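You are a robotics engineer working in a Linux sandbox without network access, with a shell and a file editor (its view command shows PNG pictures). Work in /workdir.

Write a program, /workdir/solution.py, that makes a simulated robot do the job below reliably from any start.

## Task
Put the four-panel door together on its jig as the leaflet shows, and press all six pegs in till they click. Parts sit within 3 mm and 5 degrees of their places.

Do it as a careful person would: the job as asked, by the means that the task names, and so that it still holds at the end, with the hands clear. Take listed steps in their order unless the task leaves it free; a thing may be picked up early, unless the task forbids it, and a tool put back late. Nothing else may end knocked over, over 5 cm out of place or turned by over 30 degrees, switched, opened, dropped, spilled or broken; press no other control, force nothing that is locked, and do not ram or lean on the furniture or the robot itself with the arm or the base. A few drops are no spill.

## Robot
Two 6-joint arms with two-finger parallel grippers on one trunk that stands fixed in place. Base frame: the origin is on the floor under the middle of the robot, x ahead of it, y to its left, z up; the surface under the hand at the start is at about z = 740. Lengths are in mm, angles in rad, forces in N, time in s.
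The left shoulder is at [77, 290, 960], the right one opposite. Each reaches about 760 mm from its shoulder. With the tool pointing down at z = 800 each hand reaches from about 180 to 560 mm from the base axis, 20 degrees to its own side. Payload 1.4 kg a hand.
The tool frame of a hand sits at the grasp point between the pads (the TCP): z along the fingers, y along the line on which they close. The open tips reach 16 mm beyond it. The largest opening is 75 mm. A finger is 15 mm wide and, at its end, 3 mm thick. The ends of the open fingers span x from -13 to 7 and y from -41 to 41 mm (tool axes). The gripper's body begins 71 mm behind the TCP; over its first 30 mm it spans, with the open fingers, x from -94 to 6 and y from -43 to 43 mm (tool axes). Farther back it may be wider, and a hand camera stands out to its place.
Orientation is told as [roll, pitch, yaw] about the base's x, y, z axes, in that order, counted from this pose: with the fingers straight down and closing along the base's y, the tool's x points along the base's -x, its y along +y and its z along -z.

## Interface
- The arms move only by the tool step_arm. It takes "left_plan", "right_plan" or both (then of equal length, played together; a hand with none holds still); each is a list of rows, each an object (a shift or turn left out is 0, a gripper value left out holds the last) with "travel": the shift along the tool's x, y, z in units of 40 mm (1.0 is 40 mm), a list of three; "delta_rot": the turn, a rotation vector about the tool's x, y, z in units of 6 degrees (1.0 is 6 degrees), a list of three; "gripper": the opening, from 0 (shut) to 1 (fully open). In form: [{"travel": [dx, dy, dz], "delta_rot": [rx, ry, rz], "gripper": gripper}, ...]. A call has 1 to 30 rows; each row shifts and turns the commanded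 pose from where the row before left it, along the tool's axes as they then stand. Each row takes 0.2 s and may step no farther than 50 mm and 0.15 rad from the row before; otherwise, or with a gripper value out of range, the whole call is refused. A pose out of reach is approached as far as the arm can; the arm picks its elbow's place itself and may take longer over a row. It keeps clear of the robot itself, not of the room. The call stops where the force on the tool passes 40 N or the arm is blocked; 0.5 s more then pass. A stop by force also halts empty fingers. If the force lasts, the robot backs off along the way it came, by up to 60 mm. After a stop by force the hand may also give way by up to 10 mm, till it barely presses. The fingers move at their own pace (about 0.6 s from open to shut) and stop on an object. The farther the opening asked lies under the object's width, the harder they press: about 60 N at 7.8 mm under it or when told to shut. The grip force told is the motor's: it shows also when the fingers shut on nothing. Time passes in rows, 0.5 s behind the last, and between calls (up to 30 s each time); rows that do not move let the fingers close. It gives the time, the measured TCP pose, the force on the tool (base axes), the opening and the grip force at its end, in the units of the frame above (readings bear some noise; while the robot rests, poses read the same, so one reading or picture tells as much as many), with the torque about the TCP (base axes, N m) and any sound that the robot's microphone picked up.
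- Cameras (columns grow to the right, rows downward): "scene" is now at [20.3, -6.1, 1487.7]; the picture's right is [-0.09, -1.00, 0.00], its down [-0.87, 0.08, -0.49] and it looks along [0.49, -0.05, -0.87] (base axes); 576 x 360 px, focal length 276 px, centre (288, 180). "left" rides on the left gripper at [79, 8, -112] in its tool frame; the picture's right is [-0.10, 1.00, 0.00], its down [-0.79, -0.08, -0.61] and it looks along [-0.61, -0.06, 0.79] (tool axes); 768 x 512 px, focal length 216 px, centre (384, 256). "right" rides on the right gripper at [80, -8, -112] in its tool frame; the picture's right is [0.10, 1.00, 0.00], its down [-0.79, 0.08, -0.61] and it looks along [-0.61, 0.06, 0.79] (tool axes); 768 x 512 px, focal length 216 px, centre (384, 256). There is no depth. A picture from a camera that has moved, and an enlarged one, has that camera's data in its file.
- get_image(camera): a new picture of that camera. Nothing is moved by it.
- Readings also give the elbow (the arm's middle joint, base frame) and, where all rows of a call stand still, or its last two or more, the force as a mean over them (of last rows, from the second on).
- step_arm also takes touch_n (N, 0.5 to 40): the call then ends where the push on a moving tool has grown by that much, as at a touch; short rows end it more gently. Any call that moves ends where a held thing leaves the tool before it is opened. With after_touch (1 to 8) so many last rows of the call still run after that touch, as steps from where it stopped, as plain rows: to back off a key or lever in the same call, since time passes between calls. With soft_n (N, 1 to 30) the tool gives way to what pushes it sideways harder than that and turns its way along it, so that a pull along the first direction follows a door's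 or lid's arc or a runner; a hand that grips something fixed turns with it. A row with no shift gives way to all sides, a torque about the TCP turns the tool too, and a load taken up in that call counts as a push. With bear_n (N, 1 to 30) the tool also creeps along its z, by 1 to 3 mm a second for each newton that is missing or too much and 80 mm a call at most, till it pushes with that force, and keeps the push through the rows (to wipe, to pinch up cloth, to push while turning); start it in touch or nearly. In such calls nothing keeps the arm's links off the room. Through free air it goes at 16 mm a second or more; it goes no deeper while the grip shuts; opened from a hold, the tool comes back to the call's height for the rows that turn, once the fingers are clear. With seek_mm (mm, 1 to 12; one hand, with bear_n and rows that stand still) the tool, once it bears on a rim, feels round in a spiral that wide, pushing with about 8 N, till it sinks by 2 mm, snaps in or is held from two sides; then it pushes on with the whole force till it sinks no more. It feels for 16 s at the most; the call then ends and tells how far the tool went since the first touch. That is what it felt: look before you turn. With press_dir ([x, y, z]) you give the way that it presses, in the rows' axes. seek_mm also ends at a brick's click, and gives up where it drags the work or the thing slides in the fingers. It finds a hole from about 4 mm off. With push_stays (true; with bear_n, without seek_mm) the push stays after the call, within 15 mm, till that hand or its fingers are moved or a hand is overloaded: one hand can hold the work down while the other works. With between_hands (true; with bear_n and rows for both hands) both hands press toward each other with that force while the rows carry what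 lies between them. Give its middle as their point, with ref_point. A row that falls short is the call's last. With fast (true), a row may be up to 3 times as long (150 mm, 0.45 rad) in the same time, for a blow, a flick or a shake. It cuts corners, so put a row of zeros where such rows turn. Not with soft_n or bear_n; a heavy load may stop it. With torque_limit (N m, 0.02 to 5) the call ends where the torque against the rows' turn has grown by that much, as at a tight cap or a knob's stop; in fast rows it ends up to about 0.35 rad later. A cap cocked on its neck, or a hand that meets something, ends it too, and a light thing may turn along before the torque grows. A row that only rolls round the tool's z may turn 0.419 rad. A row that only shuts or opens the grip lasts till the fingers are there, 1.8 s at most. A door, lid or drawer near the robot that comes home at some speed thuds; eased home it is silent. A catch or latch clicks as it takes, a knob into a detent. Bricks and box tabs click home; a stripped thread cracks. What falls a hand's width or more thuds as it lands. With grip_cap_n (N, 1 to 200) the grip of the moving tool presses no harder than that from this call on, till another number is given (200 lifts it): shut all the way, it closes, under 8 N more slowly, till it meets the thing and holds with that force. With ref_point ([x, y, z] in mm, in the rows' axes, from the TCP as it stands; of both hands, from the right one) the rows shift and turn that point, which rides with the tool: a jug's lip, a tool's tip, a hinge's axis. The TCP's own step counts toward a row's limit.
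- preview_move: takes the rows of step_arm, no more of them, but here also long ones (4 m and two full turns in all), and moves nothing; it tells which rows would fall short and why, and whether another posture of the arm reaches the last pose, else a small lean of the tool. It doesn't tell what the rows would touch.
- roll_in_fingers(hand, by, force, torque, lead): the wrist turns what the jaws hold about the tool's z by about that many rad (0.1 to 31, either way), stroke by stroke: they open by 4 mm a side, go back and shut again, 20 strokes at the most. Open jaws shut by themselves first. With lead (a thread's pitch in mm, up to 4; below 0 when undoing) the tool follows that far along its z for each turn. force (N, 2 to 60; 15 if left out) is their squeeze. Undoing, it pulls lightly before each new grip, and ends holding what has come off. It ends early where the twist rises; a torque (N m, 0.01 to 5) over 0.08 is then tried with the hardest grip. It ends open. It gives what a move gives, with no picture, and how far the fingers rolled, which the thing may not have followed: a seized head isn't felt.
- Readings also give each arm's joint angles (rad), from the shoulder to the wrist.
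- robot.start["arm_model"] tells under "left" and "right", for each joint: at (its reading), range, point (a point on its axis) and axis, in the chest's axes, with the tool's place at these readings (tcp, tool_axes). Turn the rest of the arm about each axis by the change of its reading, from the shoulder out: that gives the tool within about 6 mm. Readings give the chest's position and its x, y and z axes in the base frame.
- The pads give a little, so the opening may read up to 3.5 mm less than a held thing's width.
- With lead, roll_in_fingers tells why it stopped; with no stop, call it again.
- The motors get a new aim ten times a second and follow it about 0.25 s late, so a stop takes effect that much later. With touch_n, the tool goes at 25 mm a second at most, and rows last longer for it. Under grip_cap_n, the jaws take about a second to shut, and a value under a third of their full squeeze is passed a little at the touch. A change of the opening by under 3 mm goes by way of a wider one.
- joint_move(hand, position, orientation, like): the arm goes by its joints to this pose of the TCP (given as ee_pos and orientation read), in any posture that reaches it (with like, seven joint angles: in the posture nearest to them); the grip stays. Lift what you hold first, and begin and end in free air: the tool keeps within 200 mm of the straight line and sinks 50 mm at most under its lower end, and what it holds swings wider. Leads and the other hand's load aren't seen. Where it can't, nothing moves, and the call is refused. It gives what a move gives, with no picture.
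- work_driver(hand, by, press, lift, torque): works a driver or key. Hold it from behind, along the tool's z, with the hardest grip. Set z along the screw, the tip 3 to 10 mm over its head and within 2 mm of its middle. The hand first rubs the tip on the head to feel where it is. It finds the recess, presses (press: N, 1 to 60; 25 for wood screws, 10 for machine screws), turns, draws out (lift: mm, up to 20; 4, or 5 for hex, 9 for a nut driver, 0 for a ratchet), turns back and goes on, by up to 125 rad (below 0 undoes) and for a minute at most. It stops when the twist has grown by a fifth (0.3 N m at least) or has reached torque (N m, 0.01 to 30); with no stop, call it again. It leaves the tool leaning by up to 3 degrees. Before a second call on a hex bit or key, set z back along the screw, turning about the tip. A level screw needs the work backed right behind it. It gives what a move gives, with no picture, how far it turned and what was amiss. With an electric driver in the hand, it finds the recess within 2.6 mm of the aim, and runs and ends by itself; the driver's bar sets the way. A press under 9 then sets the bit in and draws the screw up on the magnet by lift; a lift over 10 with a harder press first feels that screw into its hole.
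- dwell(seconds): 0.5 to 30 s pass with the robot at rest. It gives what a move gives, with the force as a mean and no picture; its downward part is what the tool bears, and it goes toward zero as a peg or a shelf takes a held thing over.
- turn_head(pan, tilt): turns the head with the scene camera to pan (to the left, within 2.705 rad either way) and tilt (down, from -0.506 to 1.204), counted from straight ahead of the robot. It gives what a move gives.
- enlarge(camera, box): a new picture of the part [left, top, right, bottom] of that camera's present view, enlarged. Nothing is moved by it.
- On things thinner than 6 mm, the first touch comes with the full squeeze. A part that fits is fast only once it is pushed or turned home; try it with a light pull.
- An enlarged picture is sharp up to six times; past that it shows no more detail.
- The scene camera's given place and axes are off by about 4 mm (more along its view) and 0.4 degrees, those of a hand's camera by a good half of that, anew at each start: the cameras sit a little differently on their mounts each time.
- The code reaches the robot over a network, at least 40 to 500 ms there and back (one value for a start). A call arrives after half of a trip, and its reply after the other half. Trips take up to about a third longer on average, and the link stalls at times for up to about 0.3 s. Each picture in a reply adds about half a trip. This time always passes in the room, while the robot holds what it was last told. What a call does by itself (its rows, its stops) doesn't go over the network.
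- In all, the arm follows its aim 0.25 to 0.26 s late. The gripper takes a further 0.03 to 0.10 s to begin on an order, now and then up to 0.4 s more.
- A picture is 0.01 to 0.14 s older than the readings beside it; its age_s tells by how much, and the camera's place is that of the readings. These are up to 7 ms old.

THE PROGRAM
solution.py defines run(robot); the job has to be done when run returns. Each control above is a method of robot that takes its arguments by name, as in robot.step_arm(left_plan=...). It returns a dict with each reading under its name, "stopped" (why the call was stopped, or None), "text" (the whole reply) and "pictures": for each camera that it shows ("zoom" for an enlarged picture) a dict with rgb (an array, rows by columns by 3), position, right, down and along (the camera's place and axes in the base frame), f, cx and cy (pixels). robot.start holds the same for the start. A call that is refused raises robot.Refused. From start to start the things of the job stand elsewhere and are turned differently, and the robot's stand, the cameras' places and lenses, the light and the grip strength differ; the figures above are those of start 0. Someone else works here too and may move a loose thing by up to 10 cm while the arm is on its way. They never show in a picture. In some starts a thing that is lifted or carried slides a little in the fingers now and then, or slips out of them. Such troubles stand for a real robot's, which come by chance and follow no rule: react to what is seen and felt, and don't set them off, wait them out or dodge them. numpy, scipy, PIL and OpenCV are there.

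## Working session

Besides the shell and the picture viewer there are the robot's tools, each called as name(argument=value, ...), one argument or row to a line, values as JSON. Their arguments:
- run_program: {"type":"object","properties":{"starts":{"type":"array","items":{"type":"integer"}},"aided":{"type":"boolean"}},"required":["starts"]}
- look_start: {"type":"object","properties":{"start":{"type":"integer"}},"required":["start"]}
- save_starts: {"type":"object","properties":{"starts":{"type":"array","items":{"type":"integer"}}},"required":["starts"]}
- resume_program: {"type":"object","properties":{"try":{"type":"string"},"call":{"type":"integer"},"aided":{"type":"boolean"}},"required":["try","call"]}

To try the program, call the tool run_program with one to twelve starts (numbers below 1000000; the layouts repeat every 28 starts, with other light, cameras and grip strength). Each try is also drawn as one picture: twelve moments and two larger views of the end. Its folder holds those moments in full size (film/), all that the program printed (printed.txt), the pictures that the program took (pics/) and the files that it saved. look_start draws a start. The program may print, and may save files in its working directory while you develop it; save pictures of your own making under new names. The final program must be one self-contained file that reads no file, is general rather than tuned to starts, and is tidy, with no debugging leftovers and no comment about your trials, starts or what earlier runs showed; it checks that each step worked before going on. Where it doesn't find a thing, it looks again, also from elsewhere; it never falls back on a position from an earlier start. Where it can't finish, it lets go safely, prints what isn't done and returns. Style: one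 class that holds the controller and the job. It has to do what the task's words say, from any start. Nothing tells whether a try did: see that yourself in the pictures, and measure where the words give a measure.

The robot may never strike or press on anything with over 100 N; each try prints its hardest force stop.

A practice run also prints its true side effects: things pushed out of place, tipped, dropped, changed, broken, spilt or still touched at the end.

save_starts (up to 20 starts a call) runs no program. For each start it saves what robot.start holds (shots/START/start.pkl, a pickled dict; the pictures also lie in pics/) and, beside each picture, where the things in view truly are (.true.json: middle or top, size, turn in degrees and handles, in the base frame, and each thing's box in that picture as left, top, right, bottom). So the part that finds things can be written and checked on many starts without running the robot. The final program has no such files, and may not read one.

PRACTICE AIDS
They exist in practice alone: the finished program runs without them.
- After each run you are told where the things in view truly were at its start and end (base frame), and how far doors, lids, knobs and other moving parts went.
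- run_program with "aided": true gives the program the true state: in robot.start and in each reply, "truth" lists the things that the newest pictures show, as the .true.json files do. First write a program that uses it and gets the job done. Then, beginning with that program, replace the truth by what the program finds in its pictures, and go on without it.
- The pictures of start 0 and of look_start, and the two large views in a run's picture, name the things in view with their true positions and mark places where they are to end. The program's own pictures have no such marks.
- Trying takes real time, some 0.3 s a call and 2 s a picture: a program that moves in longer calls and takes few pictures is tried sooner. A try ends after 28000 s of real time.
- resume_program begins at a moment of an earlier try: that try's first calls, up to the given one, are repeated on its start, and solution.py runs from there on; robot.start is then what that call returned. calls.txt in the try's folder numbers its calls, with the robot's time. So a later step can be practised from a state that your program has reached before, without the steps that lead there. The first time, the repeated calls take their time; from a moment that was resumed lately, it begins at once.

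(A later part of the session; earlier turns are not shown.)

```bash
cd /workdir && cat src/55_survey.py src/60_plan.py
```

```text
    # ---------------------------------------------------------------- finding things

    @staticmethod
    def distance(kind, points):
        """Signed distance of points, in a thing's own axes, from its blocks."""
        planes, points = SHAPES[kind].planes, np.asarray(points)
        depths = planes[..., :3] @ points.reshape(-1, 3).T + planes[..., 3:]
        return depths.max(1).min(0).reshape(points.shape[:-1])

    def footprint(self, t, level=9):
        """Distance of each cell of the table's map from a thing."""
        local = apply(inv(t.pose), TABLE_MAP)
        local[..., 2] = level
        near = np.hypot(local[..., 0], local[..., 1]) < SHAPES[t.kind].radius + 40
        away = np.full(near.shape, 40.0)
        away[near] = self.distance(t.kind, local[near])
        return away

    def map_table(self):
        """Enlarged pictures from the head, and how much each cell of the table's map looks like each material."""
        whole = self.picture("scene")
        camera = self.camera_pose(whole)
        tiles = [self.picture("scene", whole, camera, (x, y, TABLE_Z), 3)
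                 for x, side in ((640, 480), (310, 440)) for y in (-side, 0, side)]
        for picture in [whole] + tiles:
            pixel = self.project(picture, camera, TABLE_MAP)
            inside = ((pixel > 2) & (pixel < np.array(picture["rgb"].shape[1::-1]) - 2)).all(-1)
            seen = self.sample(cv2.GaussianBlur(picture["image"], (0, 0), .7), pixel)
            image = seen if picture is whole else np.where(inside[..., None], seen, image)
        colour = self.chroma(image)
        image *= np.exp(4.9 - np.median(colour[..., 2][self.mismatch(colour, TABLE) < 2]))
        return SimpleNamespace(tiles=tiles, camera=camera, image=image, maps=self.likeness({"image": image}, .3))

    def matches(self, kind, layers, yaws):
        """For each cell, how well a thing of this kind fits there, and at which yaw.

        Each layer is a map with the band of distances from the thing in which it should be high.
        """
        reach = int(SHAPES[kind].radius / CELL) + 8
        steps = np.arange(-reach, reach + 1) * CELL
        scores = []
        for yaw in yaws:
            score = 0
            for layer, level, low, high in layers:
                cells = np.stack(np.broadcast_arrays(steps[:, None], steps[None], level), -1)
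                away = self.distance(kind, apply(flat(0, 0, 0, -yaw), cells))
                band = ((away > low) & (away < high)).astype(np.float32)
                score = score + cv2.filter2D(layer, -1, band / band.sum(), borderType=cv2.BORDER_CONSTANT)
            scores.append(score / len(layers))
        return np.max(scores, 0), np.asarray(yaws)[np.argmax(scores, 0)]

    def match_at(self, kind, score, yaw, doubt):
        cell = np.unravel_index(score.argmax(), score.shape)
        return thing(kind, flat(*TABLE_MAP[cell][:2], TABLE_Z, yaw[cell]), doubt)

    def find_fixtures(self, view):
        """The jig, the rack and the pegs that stand in it; None unless they show clearly."""
        table, dark = view.maps[..., TABLE], view.maps[..., [MAT, RACK, PEG]].sum(-1)
        wood = view.maps[..., WOOD]
        score, yaw = self.matches("jig", [(dark + wood, 4, -np.inf, 0), (wood, 12, -np.inf, 0), (table, 4, 4, 14)],
                                  np.arange(-.6, .61, .05))
        jig = self.match_at("jig", score, yaw, TOUCHED)
        outside = self.footprint(jig, 4) > 6
        score, yaw = self.matches("rack", [(dark * outside, 9, -np.inf, 0), (table, 9, 7, 13)], np.arange(0, np.pi, .06))
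        rack = self.match_at("rack", score, yaw, TOUCHED)
        self.fit(view.tiles, view.camera, np.zeros((6, 6)), [jig, rack], [jig, rack], (5, 3, 2))
        if not (self.seen(jig) and self.seen(rack)):
            return None
        jig.doubt, rack.doubt = None, RESTING
        pegs = [thing("peg", rack.pose @ flat((k - 2.5) * RACK_PITCH, 0, 4), STANDS / 2) for k in range(6)]
        return [jig, rack] + pegs

    def find_parts(self, view, fixed, wanted):
        """The loose parts that show on the map, at most so many of each kind."""
        free = np.min([self.footprint(t) for t in fixed if t.kind != "peg"], 0) > 4
        board = self.footprint(self.jig, 4) < 8
        ground = view.maps[..., TABLE] + view.maps[..., MAT] * board
        wood = view.maps[..., WOOD] + view.maps[..., RACK] * ~board
        scores = {kind: self.matches(kind, [((view.maps[..., ORANGE] if kind == "panel" else wood) * free, 9, -np.inf, 1),
                                            (np.maximum(ground, .7 * ~free), 9, 8, 14)], np.arange(0, np.pi, np.pi / 48))
                  for kind in wanted if wanted[kind]}
        parts = []
        for _ in range(2 * sum(wanted.values())):
            kinds = [kind for kind in scores if sum(t.kind == kind for t in parts) < wanted[kind]]
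            kind = max(kinds, key=lambda kind: scores[kind][0].max(), default=None)
            if kind is None or scores[kind][0].max() < .65:
                break
            part = self.match_at(kind, *scores[kind], TOUCHED)
            if self.distance("jig", apply(inv(self.jig.pose) @ part.pose, (0, 0, 4))) < 0:
                part.pose[2, 3] += BOARD
            self.fit(view.tiles, view.camera, np.zeros((6, 6)), fixed + parts + [part], [part], (5, 3, 2))
            self.trace("found", part, round(float(scores[kind][0].max()), 2), part.found, part.shown)
            taken = self.footprint(part) < 8
            for other in scores if self.seen(part) else [kind]:
                scores[other][0][taken] = 0
            if self.seen(part):
                part.doubt = RESTING
                parts.append(part)
        return parts

    def face_stile(self, view, stile):
        """Turn the stile's axes so that its holes, and so its groove, are at +x."""
        spots = np.array([(x, k * RAIL_PITCH + y, THICK) for x in (5.7, 7.7, 9.7) for y in (-2, 0, 2) for k in (-1, 0, 1)])
        shade = [0, 0]
        for tile in view.tiles:
            pixels = self.project(tile, view.camera, apply(stile.pose, [spots, spots * (-1, 1, 1)]))
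            inside = ((pixels > 2) & (pixels < np.array(tile["rgb"].shape[1::-1]) - 2)).all((0, 2))
            shade += (self.sample(tile["image"], pixels).mean(-1) * inside).sum(1)
        if shade[1] < shade[0]:
            stile.pose = stile.pose @ flat(0, 0, 0, np.pi)

    def map_clutter(self, view):
        """Signed distance of each cell from whatever else stands about, and from the table's edge."""
        odd = self.mismatch(self.chroma(cv2.blur(view.image, (3, 3))), TABLE) > 2.5
        known = [self.footprint(t, 4 if t.kind == "jig" else 9) for t in self.things]
        odd &= (np.min(known, 0) > 16) & (TABLE_MAP[..., 0] > 300)
        odd = cv2.morphologyEx(odd.astype(np.uint8), cv2.MORPH_CLOSE, np.ones((3, 3)))
        _, labels, stats, _ = cv2.connectedComponentsWithStats(cv2.morphologyEx(odd, cv2.MORPH_OPEN, np.ones((4, 4))))
        odd = ((stats[labels, cv2.CC_STAT_AREA] * CELL ** 2 > 3000) & (labels > 0)).astype(np.uint8)
        return CELL * (cv2.distanceTransform(1 - odd, cv2.DIST_L2, 5) - cv2.distanceTransform(odd, cv2.DIST_L2, 5))

    def survey(self):
        """Look over the table, with the arms out of the way, for every part that isn't on the jig yet."""
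        for arm in self.arms.values():
            if not arm.parked:
                self.park(arm)
        view = self.map_table()
        if not self.things:
            self.things = self.find_fixtures(view) or []
            if not self.things:
                raise Setback("the jig and the peg rack can't be made out")
            self.jig = self.things[0]
        fixed = [t for t in self.things if t.placed or t.kind not in GRASPS]
        known = [t for t in self.things if not t.placed and t.kind in GRASPS]
        wanted = {kind: sum(slot[0] == kind for slot in SLOTS) - sum(t.kind == kind for t in fixed) for kind in GRASPS}
        parts = self.find_parts(view, fixed, wanted)
        for k, part in enumerate(parts):
            same = [t for t in known if t.kind == part.kind and np.linalg.norm(t.pose[:3, 3] - part.pose[:3, 3]) < 6
                    and abs(np.sin(yaw_of(t.pose) - yaw_of(part.pose))) < .06]
            if same:
                parts[k] = same[0]
            elif part.kind == "stile":
                self.face_stile(view, part)
        self.things = fixed + parts
        self.clutter = self.map_clutter(view)

    def read_grooves(self, arm, rail, tool, end):
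        """Tell from the notches beside one of its tenons which sides of a rail are grooved."""
        camera = tool @ arm.mount
        picture = self.picture(arm.name, self.robot.start["pictures"][arm.name], camera, apply(rail.pose, (end * 55, 0, 9)), 5)
        ys, zs = np.arange(11.8, 15.7, .25), np.arange(15, 9.9, -.25)
        steps = []
        for side in (1, -1):
            face = np.stack(np.broadcast_arrays(end * 54.6, side * ys[None], zs[:, None]), -1)
            patch = self.sample(picture["image"], self.project(picture, camera, apply(rail.pose, face)))
            shade = np.log(patch.reshape(len(zs), 2, -1, 3).mean(2) + 3)
            steps.append(float((shade[:-4] - shade[4:]).max()))
        self.trace("grooves", np.round(steps, 2).tolist())
        if max(steps) < .2 or any(.14 < step < .2 for step in steps):
            return None
        return int(steps[0] > .17) - int(steps[1] > .17)

    # ---------------------------------------------------------------- planning

    def room(self, arm, poses):
        """How far the joints stay from their limits at true TCP poses."""
        return self.joints(arm, poses, self.joints(arm, self.tool(arm))[0] - arm.q)[1]

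    def gaps(self, points, ignore=None):
        """Distance of points from the things on the table. Clutter is taken to rise from its rim."""
        gap = self.sample(self.clutter, (points - TABLE_MAP[0, 0])[..., 1::-1] / CELL + .5)
        gap = np.minimum(np.maximum(gap, .8 * gap + .6 * (points[..., 2] - TABLE_Z - 20)), 30)
        for t in self.things:
            kind = "room for a peg" if t.kind == "peg" else t.kind
            near = (abs(points - t.pose[:3, 3]) < SHAPES[kind].radius + 30).all(-1)
            if t is not ignore and near.any():
                gap[near] = np.minimum(gap[near], self.distance(kind, apply(inv(t.pose), points[near])))
        return gap

    def clearance(self, poses, opening, ignore=None, off_table=True):
        """The least room round the hand at each of the poses; the fingertips may be let near the table."""
        if not len(poses):
            return np.zeros(0)
        jaw = FINGER + (0, opening / 2, 0)
        points = np.einsum("nij,mj->nmi", poses[:, :3, :3], np.vstack([jaw, jaw * (1, -1, 1), BODY])) + poses[:, None, :3, 3]
        height = points[..., 2] - TABLE_Z
        height[:, :-len(BODY)] += 0 if off_table else 10
        gap = np.minimum(self.gaps(points, ignore), height)
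        gap[:, -len(BODY):] -= 8
        return gap.min(1)

    def grasp_costs(self, part, places, spare):
        """For each arm and grasp, the cost of holding the part at all these places; inf where it can't."""
        ways = GRASPS[part.kind]
        poses = np.array(places)[:, None] @ ways.poses
        room = np.array([self.room(arm, poses).min(0) for arm in self.arms.values()])
        gap, reached = np.zeros(len(ways.cost)), room.max(0) > .05
        if reached.any():
            gap[reached] = np.min([self.clearance(T[reached], ways.width + spare, part) for T in poses], 0)
        cost = ways.cost + .15 / np.clip(room, .01, .3) + 4 / np.clip(gap, 1, 6)
        return np.where((room > .05) & (gap > 2.5), cost, np.inf)

    def turns_for(self, part, y):
        """The turns, 0 or half round, in which a part may go into its place."""
        if part.kind == "stile":
            return [0]
        if part.kind == "rail":
            return [turn for turn, side in ((0, 1), (np.pi, -1)) if side * part.groove == -np.sign(y)]
        return [0, np.pi]

    def slot_costs(self, part, slot):
        """The cost of each arm and grasp for sliding a part in, by its turn."""
        kind, x, y = slot
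        span = {"rail": (-100, x), "stile": (-158, -147), "panel": (-171, -112), "muntin": (-150, -92)}[kind]
        return {turn: self.grasp_costs(part, [self.jig.pose @ flat(at, y, BOARD, turn) for at in span], 6)
                for turn in self.turns_for(part, y)}

    def free_spots(self, part):
        """Poses on the open table, before the robot, where a part can be passed on or gripped anew."""
        size = SHAPES[part.kind].corners[:, :2].max(0) + 30
        outline = np.array([(x, y, 10) for x in np.linspace(-1, 1, 9) for y in np.linspace(-1, 1, 15)]) * (*size, 1)
        spots = [flat(x, y, TABLE_Z, yaw) for x in range(260, 561, 50) for y in range(-400, 401, 50)
                 for yaw in np.arange(-np.pi, np.pi, np.pi / 6)]
        points = np.array([apply(T, outline) for T in spots])
        return [T for T, gap in zip(spots, self.gaps(points, part).min(1)) if gap > 2]

    def route(self, part, slot):
        """The cheapest way of a part to its place: (cost, arm, grasp, spot to put it down first, turn)."""
        arms, ways = list(self.arms.values()), GRASPS[part.kind].poses
        here, there = self.grasp_costs(part, [part.pose], 20), self.slot_costs(part, slot)
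        routes = [(here + cost, None, turn) for turn, cost in there.items()]
        if there and np.isfinite(here.min()) and min(r[0].min() for r in routes) > 7:
            onward = np.min(list(there.values()), 0)
            spots = np.array(self.free_spots(part))
            reach = np.array([self.room(arm, spots[:, None] @ ways) for arm in arms]).swapaxes(0, 1)
            reach = np.where(reach > .05, .15 / np.clip(reach, .01, .3), np.inf)
            rough = (here + reach).min((1, 2)) + (onward + reach).min((1, 2))
            for spot in spots[np.argsort(rough + np.hypot(spots[:, 0, 3] - 350, spots[:, 1, 3]) / 400)[:20]]:
                cost = self.grasp_costs(part, [spot], 20)
                routes.append((here + cost + (cost + onward).min() + 2, spot, 0))
        cost, spot, turn = min(routes, key=lambda r: r[0].min(), default=(here + np.inf, None, 0))
        arm, way = np.unravel_index(cost.argmin(), cost.shape)
        return SimpleNamespace(part=part, cost=cost.min(), arm=arms[arm], grasp=ways[way], spot=spot, turn=turn)
```

```bash
cd /workdir && cat src/70_handle.py src/80_pegs.py
```

```text
    # ---------------------------------------------------------------- handling parts

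    def use(self, arm):
        """Clear the way for an arm."""
        for other in self.arms.values():
            if other is not arm and not other.parked:
                self.park(other)
        arm.parked = False

    def loose(self, kind):
        return [t for t in self.things if t.kind == kind and not t.placed]

    def sight(self, arm, part, **options):
        """Look at a part that has to be in view."""
        tool = self.look(arm, [part], **options)
        if tool is None or not self.seen(part):
            raise Setback("the %s isn't where it was" % part.kind)
        return tool

    def pick(self, arm, part, grasp):
        """Grip a part and measure how it sits in the fingers."""
        width, planned = GRASPS[part.kind].width, part.pose
        self.use(arm)
        self.travel(arm, self.above(arm, part.pose @ grasp, 65), grip=width + 20)
        self.sight(arm, part)
        self.glide(arm, self.above(arm, part.pose @ grasp, 22))
        self.sight(arm, part)
        if np.linalg.norm(twist(planned, part.pose) * LEVER) > 14:
            raise Setback("the %s lies differently" % part.kind)
        self.glide(arm, part.pose @ grasp, stride=10)
        self.settle(arm, part.pose @ grasp, 1.5, 3)
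        self.set_grip(arm, 0, grip_cap_n=20)
        tool = self.look(arm, [part])
        if tool is None or not -4.5 < arm.width - width < 2.5:
            raise Setback("the fingers missed the %s" % part.kind)
        arm.held, part.rides, arm.grasp = part, True, inv(tool) @ part.pose

    def let_go(self, arm, level, spare):
        """Open the fingers from a part that rests at this height, and rise."""
        part, tool = arm.held, self.tool(arm)
        T = tool @ arm.grasp
        self.set_grip(arm, arm.width + spare)
        part.pose, part.rides, arm.held = flat(*T[:2, 3], level, yaw_of(T)), False, None
        self.glide(arm, self.above(arm, tool, 30), stride=10, free=False)

    def put_down(self, arm, spot):
        part = arm.held
        self.travel(arm, self.above(arm, spot @ inv(arm.grasp), 25))
        self.look(arm)
        self.glide(arm, moved(spot, [0, 0, -2]) @ inv(arm.grasp), stride=8, free=False)
        self.let_go(arm, spot[2, 3], 18)
        self.look(arm, [part])

    def bring(self, slot):
        """Pick up a part for a place on the jig, by way of the table if need be. Returns the arm that holds it."""
        for _ in range(4):
            loose = [t for t in self.things if t.kind == slot[0] and not t.placed]
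            route = min((self.route(part, slot) for part in loose), key=lambda r: r.cost)
            self.trace("route", slot, route.cost, route.arm.name, route.part.pose[:2, 3], route.grasp[:3, 3], route.grasp[:3, 2],
                       route.spot is not None and (route.spot[:2, 3], yaw_of(route.spot)))
            if not np.isfinite(route.cost):
                raise Setback("no %s is within reach" % slot[0])
            arm, part = route.arm, route.part
            self.pick(arm, part, route.grasp)
            if route.spot is None:
                arm.grasp = arm.grasp @ flat(0, 0, 0, route.turn)
                part.groove *= round(np.cos(route.turn))
                return arm
            self.put_down(arm, route.spot)
        raise Setback("the %s can't be gripped the right way" % slot[0])

    def held_at(self, arm, lead, x, y, yaw=0, z=-2):
        """The TCP's pose with the point lead ahead of the held part's middle at (x, y) on the jig; yaw in degrees."""
        return self.jig.pose @ flat(x, y, BOARD + z, np.radians(yaw)) @ flat(-lead, 0) @ inv(arm.grasp)

    def on_jig(self, part, point=(0, 0, 0)):
        return apply(inv(self.jig.pose) @ part.pose, point)

    def rails(self):
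        """The rails on the jig, from right to left."""
        return sorted((t for t in self.things if t.kind == "rail" and t.placed), key=lambda t: self.on_jig(t)[1])

    def enter_rail(self, arm, slot):
        """Put one corner of the tenon into the mortise, bring it to that side, then straighten and push."""
        part, (_, home, y) = arm.held, slot

        def goal(x, aside, yaw=0, z=-2):
            return self.held_at(arm, RAIL_END, x, y + aside, yaw, z)

        self.travel(arm, goal(-24, 3, 8, 28))
        self.look(arm)
        for _ in range(4):
            self.glide(arm, goal(-22, 3, 8, 7))
            self.look(arm)
            self.glide(arm, goal(-17, 3, 8, -5), stride=5, free=False)
            self.glide(arm, goal(8, 3, 8), stride=4, free=False)
            self.glide(arm, goal(8, -6, 8), goal(12, -5, 2), goal(18, -3), goal(27, 0), stride=3, free=False)
            self.look(arm, learn=False)
            self.trace("rail", part)
            if self.on_jig(part)[0] > home - 2:
                self.glide(arm, goal(22, 0, -np.sign(y), -1), stride=3, free=False)
                self.let_go(arm, TABLE_Z + BOARD, 12)
                return
            self.glide(arm, goal(-15, 0, 0, 0), stride=6, free=False)
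        raise Setback("the rail's tenon doesn't go in")

    def enter_between_rails(self, arm, slot):
        """Lead a panel or muntin in between the rails' tenons, outer corner first, and on into the grooves."""
        part, side = arm.held, int(np.sign(slot[2]))
        lead, rails = 27.3 if part.kind == "panel" else 4.6, self.rails()

        def goal(x, y, yaw=0, z=0):
            return self.held_at(arm, lead, x, y, -side * yaw, z)

        self.travel(arm, goal(-146, slot[2], 6, 28))
        self.look(arm, rails)
        for _ in range(4):
            self.glide(arm, goal(-145, slot[2], 6, 7))
            self.look(arm, rails)
            inner, outer = self.on_jig(rails[1], (-RAIL_END, 0, 0)), self.on_jig(rails[1 + side], (-RAIL_END, 0, 0))
            play = side * (outer[1] - inner[1]) - 2 * (TENON_SIDE + TONGUE_SIDE)
            first = outer[1] - side * (TENON_SIDE + TONGUE_SIDE + max(3, play / 2))
            middle = inner[1] + side * (TENON_SIDE + TONGUE_SIDE + max(2, play / 2))
            x = max(inner[0], outer[0])
            self.trace("play", inner, outer, play)
            self.glide(arm, goal(x - 11, first, 6, -1.5), stride=5, free=False)
            self.glide(arm, goal(x + 1, first, 6), goal(x + 1, middle + side, 6), goal(x + 10, middle),
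                       goal(-84, (2 * middle + slot[2]) / 3), stride=3, free=False)
            self.look(arm, rails, learn=False)
            self.trace("entered", part, *rails)
            if self.on_jig(part, (lead, 0, 0))[0] > -98:
                self.let_go(arm, TABLE_Z + BOARD, 8)
                return
            self.glide(arm, goal(-143, middle, 0, 0), stride=6, free=False)
        raise Setback("the %s doesn't go in between the rails" % part.kind)

    def enter_stile(self, arm):
        """Lead the stile aslant onto the three tenons, one after the other. Each that is in follows it sideways."""
        part, rails = arm.held, self.rails()
        side = 1 if inv(arm.grasp)[1, 3] > 0 else -1
        tips = [self.on_jig(rail, (-RAIL_END, 0, 0)) for rail in rails]

        def goal(k, depth, aside, slant, z=-.5):
            T = flat(tips[k + 1][0] + depth, tips[k + 1][1] + aside, BOARD + z, side * np.radians(slant))
            return self.jig.pose @ T @ flat(-17, -k * RAIL_PITCH) @ inv(arm.grasp)

        def mortise(k):
            return self.on_jig(part, (17, k * RAIL_PITCH, 0)) - tips[k + 1]

        self.travel(arm, goal(-side, -8, 0, 4, 25))
        self.look(arm)
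        self.glide(arm, goal(-side, -6, 0, 4, 6))
        self.look(arm)
        self.glide(arm, goal(-side, -6, 0, 4, -1.5), stride=5, free=False)
        for k, slant, deep, last in ((-side, 4, 11.5, 4), (0, 3.6, 10.5, 3.2), (side, 2.4, 11.5, 0)):
            offset = 0
            for aside in (0, 0, .8, -.8, 0, 1.6, -1.6, .8, -.8, 2.4, -2.4):
                for _ in range(4):
                    self.glide(arm, goal(k, 3.5, aside + offset, slant), stride=2, free=False)
                    self.look(arm, learn=False)
                    miss = mortise(k)[1] - aside
                    self.trace("  at", k, aside, offset, mortise(k), part)
                    if abs(miss) < .5:
                        break
                    offset -= .8 * miss
                self.glide(arm, goal(k, deep, aside + offset, last), stride=2, free=False)
                self.look(arm, learn=False)
                self.trace("tapped", k, mortise(k), part)
                if mortise(k)[0] > 7.6:
                    break
            else:
                raise Setback("the stile doesn't go onto the tenons")
        self.let_go(arm, TABLE_Z + BOARD, 6)

    def push(self, start, end, targets):
        """Move the shut fingertips over the board from start to end, both on the jig, and lift them again."""
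        heading = np.arctan2(end[1] - start[1], end[0] - start[0])
        ways = [(arm, self.jig.pose, heading + turn, tilt) for arm in self.arms.values()
                for turn in (np.pi / 2, -np.pi / 2) for tilt in np.arange(-.3, .65, .1)]

        def tips(way, at, z=0):
            T = grasp_pose(0, 0, *way[2:], 4 + z)
            return self.jig.pose @ moved(T, np.r_[at - apply(T, (0, 0, 12))[:2], BOARD])

        def cost(way):
            room = self.room(way[0], np.array([tips(way, start), tips(way, end)])).min()
            gap = self.clearance(tips(way, start)[None], 0)[0]
            return .15 / np.clip(room, 1e-3, .3) + 4 / np.clip(gap, .1, 6) + 4 * (way[3] - .2) ** 2 + 2 * way[0].parked

        way = min(ways, key=cost)
        arm = way[0]
        self.trace("push", arm.name, way[2:], cost(way))
        self.use(arm)
        self.travel(arm, tips(way, start, 22), grip=0)
        self.look(arm, targets)
        self.glide(arm, tips(way, start), stride=10)
        self.glide(arm, tips(way, end), stride=4, free=False)
        back = end + unit(start - end) * 12
        self.glide(arm, tips(way, back), tips(way, back, 35), stride=10, free=False)
        return arm

    def push_home(self, part, slot):
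        """Push a panel or muntin along the rails till it sits."""
        rear = SHAPES[part.kind].corners[:, 0].max() + 3
        for extra in (8, 14, 22):
            x, y, _ = self.on_jig(part)
            arm = self.push(np.array([x - rear - 8, y]), np.array([slot[1] - rear + extra, slot[2]]), [part] + self.rails())
            part.pose = self.jig.pose @ flat(*slot[1:], BOARD)
            self.look(arm, [part] + self.rails())
            self.trace("pushed", part, *self.rails())
            if self.seen(part) and self.on_jig(part)[0] > slot[1] - 2:
                return
        raise Setback("the %s doesn't go home" % part.kind)

    # ---------------------------------------------------------------- pegs

    def peg_stances(self, arm, point, peg):
        """For each tilt of the fingers, the least cost of holding the peg at a point, and the heading for it."""
        headings = np.arctan2(*(point - arm.base)[1::-1]) + np.arange(-1, 1.1, .25)
        poses = np.array([flat(*point, yaw) @ peg_grasp(tilt) for tilt in PEG_TILTS for yaw in headings])
        room = np.minimum(self.room(arm, poses), self.room(arm, flat(0, 0, 22) @ poses))
        gap = self.clearance(poses, 22, peg)
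        cost = np.where((room > .04) & (gap > 1), .15 / np.clip(room, .01, .3) + 2 / np.clip(gap, 1, 6), np.inf)
        cost = cost.reshape(len(PEG_TILTS), -1) + (headings - headings.mean()) ** 2
        return cost.min(1), headings[cost.argmin(1)]

    def peg_route(self, mouth):
        """The best arm, peg and grasp for a hole, with the headings at the peg and at the hole."""
        routes = []
        for arm in self.arms.values():
            there, leave = self.peg_stances(arm, mouth - (0, 0, HOLE_DEPTH), None)
            for peg in self.loose("peg"):
                here, take = self.peg_stances(arm, peg.pose[:3, 3], peg)
                cost = here + there + 4 * (PEG_TILTS - .25) ** 2 + .2 * arm.parked - arm.side * peg.pose[0, 3] / 1000
                k = cost.argmin()
                routes.append((cost[k], arm, peg, peg_grasp(PEG_TILTS[k]), take[k], leave[k]))
        if not routes or not np.isfinite(min(r[0] for r in routes)):
            raise Setback("no peg can be brought to the hole")
        return min(routes, key=lambda r: r[0])[1:]

    def pick_peg(self, arm, peg, grasp, heading):
        def goal():
            return flat(*peg.pose[:3, 3], heading) @ grasp

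        self.use(arm)
        self.travel(arm, self.above(arm, goal(), 50), grip=22)
        self.sight(arm, peg)
        self.glide(arm, self.above(arm, goal(), 18))
        self.sight(arm, peg, around=apply(peg.pose, (0, 0, 22)))
        self.glide(arm, goal(), stride=6)
        self.settle(arm, goal(), 1.5, 3)
        self.set_grip(arm, 0, grip_cap_n=45)
        tool = self.look(arm)
        if tool is None or not 4 < arm.width < 9:
            raise Setback("the fingers missed the peg")
        arm.held, peg.rides, arm.grasp = peg, True, inv(tool) @ flat(*peg.pose[:3, 3], heading)
        self.trace("peg grasp", inv(arm.grasp)[:3, 3] - grasp[:3, 3], arm.width)
        self.glide(arm, self.above(arm, tool, 22), stride=4, free=False)

    def set_peg(self, slot):
        """Bring a peg to a hole, feel it in and press it till it clicks."""
        mouth = apply(self.jig.pose, (*slot[1:], DOOR_TOP))
        arm, peg, grasp, take, leave = self.peg_route(mouth)
        self.trace("peg route", arm.name, peg.pose[:3, 3], grasp[:3, 2], take, leave)
        self.pick_peg(arm, peg, grasp, take)

        def goal(x, y, z):
            return flat(*mouth, leave) @ flat(x, y, z) @ inv(arm.grasp)

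        self.travel(arm, goal(0, 0, 20))
        self.sight(arm, peg, around=mouth + (0, 0, 22), zoom=4)
        self.trace("peg grasp", inv(arm.grasp)[:3, 3] - grasp[:3, 3], arm.width)
        clicks = self.clicks
        for x, y in ((0, 0), (0, 0), (2.5, 0), (-2.5, 0), (0, 2), (0, -2), (5, 0), (-5, 0)):
            self.glide(arm, goal(x, y, 5), stride=5, free=False)
            self.look(arm, around=mouth)
            self.settle(arm, goal(x, y, 4), 1, 2)
            self.glide(arm, goal(x, y, -HOLE_DEPTH), stride=2.5, free=False)
            self.look(arm, learn=False)
            self.trace("peg at", x, y, peg.pose[:3, 3] - mouth, arm.force)
            if peg.pose[2, 3] < mouth[2] - 3.5:
                break
        else:
            raise Setback("the peg doesn't find its hole")
        for force in (8, 12, 16, 20, 24):
            if self.clicks == clicks:
                self.press(arm, force)
                self.trace("pressed", force, arm.force)
        self.play(arm, [arm.read])
        self.set_grip(arm, 18)
        peg.pose, peg.rides, peg.placed, arm.held = flat(*mouth - (0, 0, HOLE_DEPTH)), False, True, None
        self.glide(arm, self.above(arm, self.tool(arm), 25), stride=6, free=False)
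        self.look(arm, [peg], around=mouth + (0, 0, 10), zoom=4)
        self.trace("peg left", self.clicks - clicks, peg.pose[:3, 3] - mouth)
```

```bash
cd /workdir && cat src/75_fetch.py exp/dev.py build.py ed.py t22.py; for f in e10 e12 e13 e16 e18; do echo "## $f"; cat exp/$f.py; done
```

```text
    # ---------------------------------------------------------------- pushing far parts within reach

    @staticmethod
    def poke_poses(arm, points, lean, side):
        """TCP poses with the shut fingertips low at points, leaning outward, their straight edge facing to one side."""
        T = pose(turn=(0, -lean, 0)) @ DOWN @ flat(0, 0, 0, side * np.pi / 2)
        T = moved(T, (0, 0, 4 + 3 * abs(np.sin(lean))) - apply(T, (.75, 0, 16)))
        out = points - arm.base[:2]
        return flats(points[..., 0], points[..., 1], TABLE_Z, np.arctan2(out[..., 1], out[..., 0])) @ T

    def poke_room(self, arm, points, side, part):
        """For each lean, how much room the arm and the hand have with the fingertips at points; 1 is ample."""
        poses = np.array([self.poke_poses(arm, points, lean, side) for lean in POKE_LEANS])
        room = np.minimum(self.room(arm, poses) / .1, 1)
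        room[room > 0] = np.minimum(room[room > 0], self.clearance(poses[room > 0], 0, part, False) / 8)
        return room

    def strokes(self, kind, outward, lean):
        """Straight pushes all round a part, in its axes: their starts, their ends and how they leave it (x, y, yaw).

        outward holds directions away from the arm's base, one for each set of pushes.
        """
        half = SHAPES[kind].corners[:, :2].max(0)
        shares = (-.8, -.45, 0, .45, .8)
        aims = np.array([(*np.roll((sign, share), axis) * half, np.pi / 2 * (axis + sign + 1) + slant)
                         for axis in (0, 1) for sign in (-1, 1) for slant in (-.6, 0, .6)
                         for share in (shares if half[axis] < half[1 - axis] else (-.5, 0, .5))])
        way = np.exp(1j * aims[:, 2])
        blade = np.exp(1j * np.asarray(outward))[:, None] * np.tan(max(lean, 0)) * (7 if kind == "panel" else 13)

        def gap(z):
            return self.distance(kind, np.stack([z.real, z.imag, np.full(z.shape, 9)], -1)) - 5

        start = aims[:, 0] + 1j * aims[:, 1] - 50 * way + 0 * blade
        for _ in range(70):
            start += way * (np.minimum(gap(start), gap(start - 1.4 * blade)) > 7)
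        shift, yaw, ends = np.zeros_like(start), np.zeros(start.shape), []
        spread = np.linalg.norm(SHAPES[kind].corners[SHAPES[kind].corners[:, 2] == 0][0, :2])
        for step in range(1, 71):
            for tip in (start + way * step, start + way * step - blade):
                axes = np.exp(1j * yaw)
                at = (tip - shift) / axes
                normal = np.exp(1j * np.angle(gap(at - .5) - gap(at + .5) + 1j * (gap(at - .5j) - gap(at + .5j))))
                lever = 1j * (at + 5 * normal) / spread
                sticking = way / axes - lever * (way / axes / lever).real * abs(lever) ** 2 / (1 + abs(lever) ** 2)
                force = normal * np.exp(1j * np.clip(np.angle(sticking / normal), -FRICTION_ANGLE, FRICTION_ANGLE))
                spin = (force * lever.conj()).real
                size = np.maximum(-gap(at), 0) / np.maximum(((force + lever * spin) / normal).real, .3)
                shift, yaw = shift + size * force * axes, yaw + size * spin / spread
            if step in (20, 33, 50, 70):
                ends.append((start, start + way * step, shift, yaw))
        return [np.concatenate(column, 1) for column in zip(*ends)]

    def stroke_costs(self, arm, part, chart, places, yaws):
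        """The cost of every push of the part at these places and yaws, the pose it leads to, its start and its end."""
        out = part.pose[:2, 3] - arm.base[:2]
        lean = np.clip((np.linalg.norm(out) - 490) / 250, 0, 1)
        start, end, shift, turn = self.strokes(part.kind, np.arctan2(out[1], out[0]) - yaws, lean)
        places, axes = places[..., None, None].astype(np.complex64), np.exp(1j * yaws)[:, None]
        start, end, goal = (places + (z * axes).astype(np.complex64) for z in (start, end, shift))
        left = (((end - start) / (start - complex(*arm.base[:2]))).imag > 0).astype(int)
        room = np.minimum(*[chart.room[(left, *self.cells(chart, z)[:2])] for z in (start, end)])
        halfway = self.cells(chart, (places + goal) / 2, yaws[:, None] + turn / 2)
        cost = 1 + abs(end - start) / 100 + np.where(room > .4, 1 - room, 100) + chart.blocked[halfway]
        return cost, goal, yaws[:, None] + turn, start, end

    @staticmethod
    def cells(chart, places, yaws=0):
        """Indices of poses in a chart."""
        at, (nx, ny, turns) = (places - chart.places[0, 0]) / 10, chart.blocked.shape
        return (np.clip(np.rint(at.real), 0, nx - 1).astype(np.int16), np.clip(np.rint(at.imag), 0, ny - 1).astype(np.int16),
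                np.rint(yaws * turns / np.pi).astype(np.int16) % turns)

    def push_chart(self, arm, part):
        """For the poses round a part: how many pushes it takes from there till it can be gripped."""
        x, y = part.pose[:2, 3]
        x, y = np.meshgrid(x + np.arange(-140, 101, 10), y + np.arange(-280, 281, 10), indexing="ij")
        yaws = np.arange(18) * np.pi / 18
        poses = flats(x[..., None], y[..., None], TABLE_Z, yaws)
        half = SHAPES[part.kind].corners[:, :2].max(0)
        rim = np.array([(a * half[0], b * half[1], 6, 1) for a in (-1, -.5, 0, .5, 1) for b in (-1, -.5, 0, .5, 1)
                        if max(abs(a), abs(b)) == 1])
        gap = self.gaps((poses @ rim.T).swapaxes(-1, -2)[..., :3], part).min(-1)
        chart = SimpleNamespace(places=x + 1j * y, blocked=np.clip(6 - gap, 0, 12).astype(np.float32) / 2, room=np.array(
            [self.poke_room(arm, np.stack([x, y], -1), side, part).max(0) for side in (-1, 1)], np.float32))
        chart.blocked[[0, -1]] = chart.blocked[:, [0, -1]] = 30
        ready, ways = np.zeros(gap.shape, bool), GRASPS[part.kind]
        for grasp in ways.poses[ways.handy]:
            tried = ~ready & (gap > 0)
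            tried[tried] = self.room(arm, poses[tried] @ grasp) > .09
            ready[tried] = self.clearance(poses[tried] @ grasp, ways.width + 20, part) > 3
        cost, goal, yaw, _, _ = self.stroke_costs(arm, part, chart, chart.places, yaws)
        goal = np.ravel_multi_index(self.cells(chart, goal, yaw), gap.shape)
        steps = np.where(ready, 0, 30.0)
        for _ in range(25):
            chart.steps = gaussian_filter(steps + chart.blocked, .6, mode=("nearest", "nearest", "wrap")).astype(np.float32)
            steps = np.where(ready, 0, np.minimum((cost + chart.steps.ravel()[goal]).min(-1), 30))
        return chart

    def best_stroke(self, arm, part, chart):
        """The TCP poses along the most useful push, and the pose in which it should leave the part."""
        cost, goal, yaw, start, end = (a.ravel() for a in self.stroke_costs(
            arm, part, chart, np.array(complex(*part.pose[:2, 3])), np.array([yaw_of(part.pose)])))
        at = (goal - chart.places[0, 0]) / 10
        cost = cost + map_coordinates(chart.steps, [at.real, at.imag, yaw * 18 / np.pi], order=1, mode="grid-wrap")
        for k in np.argsort(cost)[:40]:
            line = np.linspace(start[k], end[k], 5)
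            points = np.stack([line.real, line.imag], -1).astype(float)
            side = 1 if ((end[k] - start[k]) / (start[k] - complex(*arm.base[:2]))).imag > 0 else -1
            room = self.poke_room(arm, points, side, part).min(1) - .2 * abs(POKE_LEANS - .2)
            poses = self.poke_poses(arm, points, POKE_LEANS[room.argmax()], side)
            if cost[k] < 30 and room.max() > .15 and self.clearance(poses[:1], 0, None, False)[0] > 2:
                self.trace("stroke", round(float(cost[k]), 1), points[[0, -1]].ravel(), POKE_LEANS[room.argmax()], side, room.max())
                return poses, flat(goal[k].real, goal[k].imag, TABLE_Z, yaw[k])
        raise Setback("the %s can't be pushed within reach" % part.kind)
import pickle,os,time,sys,json
np.set_printoptions(precision=1,suppress=True,linewidth=200)
class Proxy:
    def __init__(s,r,n=0): s._r=r; s.n=n; s.start=r.start; s.Refused=r.Refused; s.t=0
    def __getattr__(s,k):
        f=getattr(s._r,k)
        def g(**kw):
            s.n+=1; r=f(**kw)
            if r.get("time_s"): s.t=r["time_s"]
            if r.get("stopped"): LOG("STOPPED",r["stopped"])
            i=r["text"].find("heard")
            if i>=0: LOG("SOUND",r["text"][i:i+120].replace("\n"," | "),r.get("heard"))
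            s.last=r
            return r
        return g
C=None; DUMP=False
def LOG(*a):
    with open("log.txt","a") as f: print(f"[{C.robot.n if C else 0}]",*a,file=f)
def P6(T,ref=None):
    if ref is not None: T=inv(ref)@T
    e=Rotation.from_matrix(T[:3,:3]).as_euler("xyz",degrees=True)
    return "(%.1f %.1f %.1f | %.1f %.1f %.1f)"%(*T[:3,3],*e)
def draw(p,res,s=1):
    im=np.clip(255*(p['rgb'][:,:,::-1]/255.)**.8,0,255).astype(np.uint8)
    im=cv2.resize(im,None,fx=s,fy=s,interpolation=cv2.INTER_CUBIC)
    for e in res.edges:
        if e.picture is p:
            for u,tr,er in zip(e.pixel,e.trust,e.error):
                c=(0,255,0) if tr>.2 and abs(er)<2.5*e.noise else (0,0,255) if tr>.2 else (255,128,0)
                cv2.circle(im,(int(u[0]*s*16-8),int(u[1]*s*16-8)),12,c,-1,cv2.LINE_AA,4)
    return im
def trace(self,what,*a):
    if what=="look":
        arm,pics,res,near,worked,d=a
        LOG("look",arm.name,"ok" if worked else "FAIL",d[:3],np.degrees(d[3:])," ".join(f"{t.kind[:2]}{'*' if t.rides else ''}:{t.found}/{t.shown}" for t in near if t.shown>9))
        if DUMP: pickle.dump(([{k:v for k,v in p.items() if k!='image'} for p in pics],self.gains[arm.name],res.camera,near,arm.mount,arm.width),open(f'l{self.robot.n:04d}.pkl','wb'))
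        for k,p in enumerate(pics): cv2.imwrite(f"v{self.robot.n:04d}_{k}.jpg",draw(p,res),[1,85])
    else: LOG(what,*[x.kind[:2]+P6(x.pose,self.jig.pose) if hasattr(x,'kind') else x for x in a])
DoorAssembly.trace=trace
_play=DoorAssembly.play
def play(self,arm,poses,grip=None,**o):
    r=_play(self,arm,poses,grip,**o)
    with open("joints.txt","a") as f: print(self.robot.n,arm.side,int(bool(r["stopped"])),*np.r_[self.joints(arm,arm.command)[0],arm.q,arm.force,r[arm.name+"_moment"],np.delete(r[arm.name+"_joint angles"],2)].round(5).tolist(),file=f)
    return r
DoorAssembly.play=play
def checkpoint(c,name):
    r=c.robot; st={k:v for k,v in c.__dict__.items() if k!="robot"}
    pickle.dump((r.n,r.start,st),open(f"cp_{name}.pkl","wb")); LOG("checkpoint",name,"t=%.0f"%r.t)
def begin(robot,resume=None):
    global C
    if resume and robot.start["time_s"]>1:
        n,start,st=pickle.load(open(resume,"rb")); c=DoorAssembly.__new__(DoorAssembly); c.__dict__.update(st)
        c.robot=Proxy(robot,n); c.robot.start=start; C=c; return c,True
    C=c=DoorAssembly(Proxy(robot)); return c,False
def true_world(c):
    s=int(os.getcwd().split("start")[-1].split("_")[0])%28; T={}
    for cam in ('scene','left','right'):
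        for t in json.load(open(f'/workdir/shots/{s}/pics/000_{cam}.true.json'))['things']: T[(t['name'],tuple(t['centre']))]=t
    tr=list(T.values()); pg=min([t for t in tr if 'peg' in t['name']],key=lambda t:t['centre'][0])['centre']
    c.jig=thing('jig',flat(pg[0]+151,pg[1]+194,740)); c.things=[c.jig,thing('rack',flat(pg[0]+90,pg[1],740),RESTING)]
    c.things+=[thing('peg',flat(pg[0]+36*k,pg[1],744),RESTING*(1,1,0,0,0,0)) for k in range(6)]
    for t in tr:
        kind={'end rail':'rail','lock rail':'rail','short muntin':'muntin','raised panel':'panel','loose door stile':'stile'}.get(t['name'])
        if kind:
            o=thing(kind,flat(*t['centre'][:2],740,np.radians(t['yaw'])+(-np.pi/2 if kind=='rail' else np.pi/2)),RESTING); o.name=t['name']; o.groove=int(o.name=='end rail'); c.things.append(o)
def grasp_at(x,y,yaw,tilt,clear=3):
    z=clear+16*np.cos(tilt)+max(6.5*np.sin(tilt),-5*np.sin(tilt))
    return flat(x,y,z,yaw)@pose(turn=(0,-tilt,0))@DOWN
import sys,glob
s="".join(open(f).read()+("\n\n" if '00_' in f else "") for f in sorted(glob.glob('src/[0-8]*.py')))
tail=open('exp/dev.py').read()+open(sys.argv[1]).read() if len(sys.argv)>1 else open('src/90_run.py').read()
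open('solution.py','w').write(s.rstrip('\n')+"\n\n\n"+tail)
compile(open('solution.py').read(),'solution.py','exec')
def sub(f,*pairs):
    f='/workdir/'+f; s=open(f).read()
    for a,b in pairs:
        assert a in s,(f,a)
        s=s.replace(a,b)
    open(f,'w').write(s)
import sys; sys.path.insert(0,'.')
import vt
from tools import *
import types,time,glob
src=open('src/00_head.py').read()+"\n\n"+"".join(open(f).read() for f in sorted(glob.glob('src/[1-8]*.py')))
exec(src)
np.set_printoptions(precision=1,suppress=True,linewidth=200)
def controller(s):
    c=DoorAssembly(SimpleNamespace(start=pickle.load(open(f'shots/{s%28}/start.pkl','rb')))); c.trace=lambda *a:None
    f=glob.glob(f'runs/030_start{s%28+28}/survey.pkl')
    c.things=[thing(t.kind,t.pose) for t in vt.world(s)]; c.jig=c.things[0]
    if f:
        if not os.path.exists(f'tmp/clutter{s}.npy'):
            pics,gains,true=pickle.load(open(f[0],'rb')); d=DoorAssembly.__new__(DoorAssembly); d.arms={}; d.things=[]; it=iter(pics); d.picture=lambda *a,**k: vt.prep(next(it),gains['scene']); d.trace=c.trace; d.survey()
            sh=(c.jig.pose-d.jig.pose)[:2,3]/CELL; np.save(f'tmp/clutter{s}.npy',np.roll(d.clutter,np.rint(sh).astype(int),(0,1)))
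        c.clutter=np.load(f'tmp/clutter{s}.npy')
    else:
        k=controller(5); c.clutter=np.roll(k.clutter,np.rint((c.jig.pose-k.jig.pose)[:2,3]/CELL).astype(int),(0,1)); c.clutter[:80]=30
    return c
if __name__=='__main__':
  rng=np.random.default_rng(0)
  for s in map(int,sys.argv[1:]):
    c=controller(s)
    for kind in('rail','panel','muntin','stile'):
        while c.loose(kind):
            p=min(c.loose(kind),key=lambda t:(c.grasp_costs(t,[t.pose],20).min(),min(np.linalg.norm(t.pose[:2,3]-a.base[:2]) for a in c.arms.values())))
            if not np.isfinite(c.grasp_costs(p,[p.pose],20).min()):
                arm=min(c.arms.values(),key=lambda a:np.linalg.norm(p.pose[:2,3]-a.base[:2])); t0=time.time(); ch=c.push_chart(arm,p); t1=time.time()-t0
                tr=[]; c.trace=lambda *a:tr.append(a[1]); path=[(*p.pose[:2,3].round().tolist(),round(np.degrees(yaw_of(p.pose))))]
                try:
                    for k in range(14):
                        _,T=c.best_stroke(arm,p,ch); d=twist(p.pose,T); m=np.linalg.norm(d[:2])+30*abs(d[5])
                        p.pose=moved(T,np.r_[rng.normal(size=2)*m*.08,0,0,0,rng.normal()*m*.003]); path.append((*p.pose[:2,3].round().tolist(),round(np.degrees(yaw_of(p.pose)))))
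                        if np.isfinite(c.grasp_costs(p,[p.pose],20).min()): break
                    else: path.append('LIMIT')
                except Setback as e: path.append('FAIL')
                print(s,kind,'%.0fs'%t1,tr[:1],len(path)-1,path[0],path[-2:] if isinstance(path[-1],str) else path[-1],flush=True)
            c.things=[t for t in c.things if t is not p]
## e10
def run(robot):
    c,res=begin(robot,RESUME)
    if not res:
        true_world(c)
        for b in c.arms.values(): c.calibrate(b)
        for a in c.arms.values():
            c.use(a); c.travel(a,c.jig.pose@grasp_pose(-110,-90*a.side,0,.4,100)); c.look(a)
    for k,slot in enumerate(SLOTS[:9]):
        if k<sum(t.placed for t in c.things): continue
        LOG("=====",slot); t0=time.process_time()
        a=c.bring(slot); part=a.held
        if slot[0]=="rail":
            c.enter_rail(a,slot); c.look(a,[part]); c.trace("left",part)
        else:
            c.enter_between_rails(a,slot); c.push_home(part,slot)
        part.placed=True; LOG("cpu",time.process_time()-t0)
        checkpoint(c,str(k))
RESUME=None; DUMP=True
## e12
def fix_old(c):
    r=np.r_[[1.5/4]*3,[1/6]*3,JOINT_OFFSET/.01,[1.5]*3,np.ones(6),1.5,1.5,1,1,2,1]
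    for a in c.arms.values():
        for l in a.looks: l.basis=l.basis*r
    for t in c.things:
        if t.doubt is not None: t.doubt=np.diag(t.doubt)
def survey_door(c,a,x=-95,z=70):
    c.use(a); c.travel(a,c.jig.pose@grasp_pose(x,0,0,.2,z),grip=75); c.look(a,c.rails())
    LOG("tips",[c.on_jig(r,(-RAIL_END,0,0))[:2] for r in c.rails()],"front",[c.on_jig(r,(65,0,0))[:2] for r in c.rails()])
def run(robot):
    c,res=begin(robot,"/workdir/runs/022_start22/cp_8.pkl"); fix_old(c)
    L,R=c.arms["left"],c.arms["right"]; rails=c.rails()
    survey_door(c,R); survey_door(c,L); survey_door(c,L,-60,100); survey_door(c,L,-130,50)
    for s in (1,-1):
        y=c.on_jig(rails[1+s],(-42,0,0))[1]
        c.push(np.array([-98.,y+s*28]),np.array([-98.,s*(110.5+16.85+3.3-2)]),[rails[1+s]])
        survey_door(c,L if s>0 else R)
    checkpoint(c,"9")
    a=c.bring(SLOTS[9]); 
    c.travel(a,c.held_at(a,17,-142,0,0,25)); c.look(a,rails)
    c.glide(a,c.held_at(a,17,-140,0,0,0),stride=5); c.look(a,rails); c.trace("stile",a.held,*rails)
    checkpoint(c,"10")
DUMP=True
## e13
def run(robot):
    c,res=begin(robot,"/workdir/runs/023_start22/cp_9.pkl")
    rails=c.rails()
    a=c.bring(SLOTS[9]); part=a.held
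    c.enter_stile(a)
    checkpoint(c,"10")
    c.push(np.array([-168.,0]),np.array([-127.7-20+10,0]),[part])
    part.pose=c.jig.pose@flat(-127.7,0,BOARD); part.placed=True
    a=c.arms["left"]; c.use(a); c.travel(a,c.jig.pose@grasp_pose(-95,0,0,.2,70),grip=75); c.look(a,[part]+rails); c.trace("end",part,*rails)
    checkpoint(c,"11")
DUMP=True
## e16
def run(robot):
    c,res=begin(robot,"/workdir/runs/024_start22/cp_11.pkl"); c.clicks=0
    for h in HOLES:
        LOG("=====",h); c.set_peg(h)
    for a in c.arms.values(): c.park(a)
DUMP=False
## e18
def run(robot):
    c,res=begin(robot); true_world(c)
    for b in c.arms.values(): c.calibrate(b)
    c.note(c.robot.turn_head(pan=0,tilt=1.0))
    whole=c.picture("scene"); cam=c.camera_pose(whole)
    tiles=[c.picture("scene",whole,cam,(x,y,740),3) for x,ys in((640,(-480,0,480)),(310,(-440,0,440))) for y in ys]
    zs=[c.picture("scene",whole,cam,t.pose[:3,3]+(0,0,9),6) for t in c.things if t.kind in("stile",)]
    strip=lambda p:{k:v for k,v in p.items() if k!='image'}
    pickle.dump(([strip(p) for p in [whole]+tiles+zs],c.gains,c.things),open("survey.pkl","wb"))
    out=[]
    for k,t in enumerate([t for t in c.things if t.kind=="rail"]):
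        cost=c.grasp_costs(t,[t.pose],20)
        if not np.isfinite(cost.min()): continue
        i,w=np.unravel_index(cost.argmin(),cost.shape); a=list(c.arms.values())[i]; g=GRASPS["rail"].poses[w]
        s=np.sign(-g[0,0]); c.use(a)
        if not a.looks: c.travel(a,c.jig.pose@grasp_pose(-110,-90*a.side,0,.4,100)); c.look(a)
        c.travel(a,c.above(a,t.pose@g,65),grip=54); c.look(a,[t])
        for x,z in((-45,22),):
            G=g.copy(); G[0,3]=s*x
            try: c.glide(a,c.above(a,t.pose@G,z))
            except Setback as e: LOG(e); continue
            tool=c.look(a,[t])
            if tool is None: continue
            w_=c.picture(a.name); p=c.picture(a.name,w_,tool@a.mount,apply(t.pose,(-s*55,0,9)),5)
            out.append((strip(p),c.gains[a.name],tool@a.mount,t.pose.copy(),s,t.groove))
    pickle.dump(out,open("ends.pkl","wb"))
DUMP=False
```

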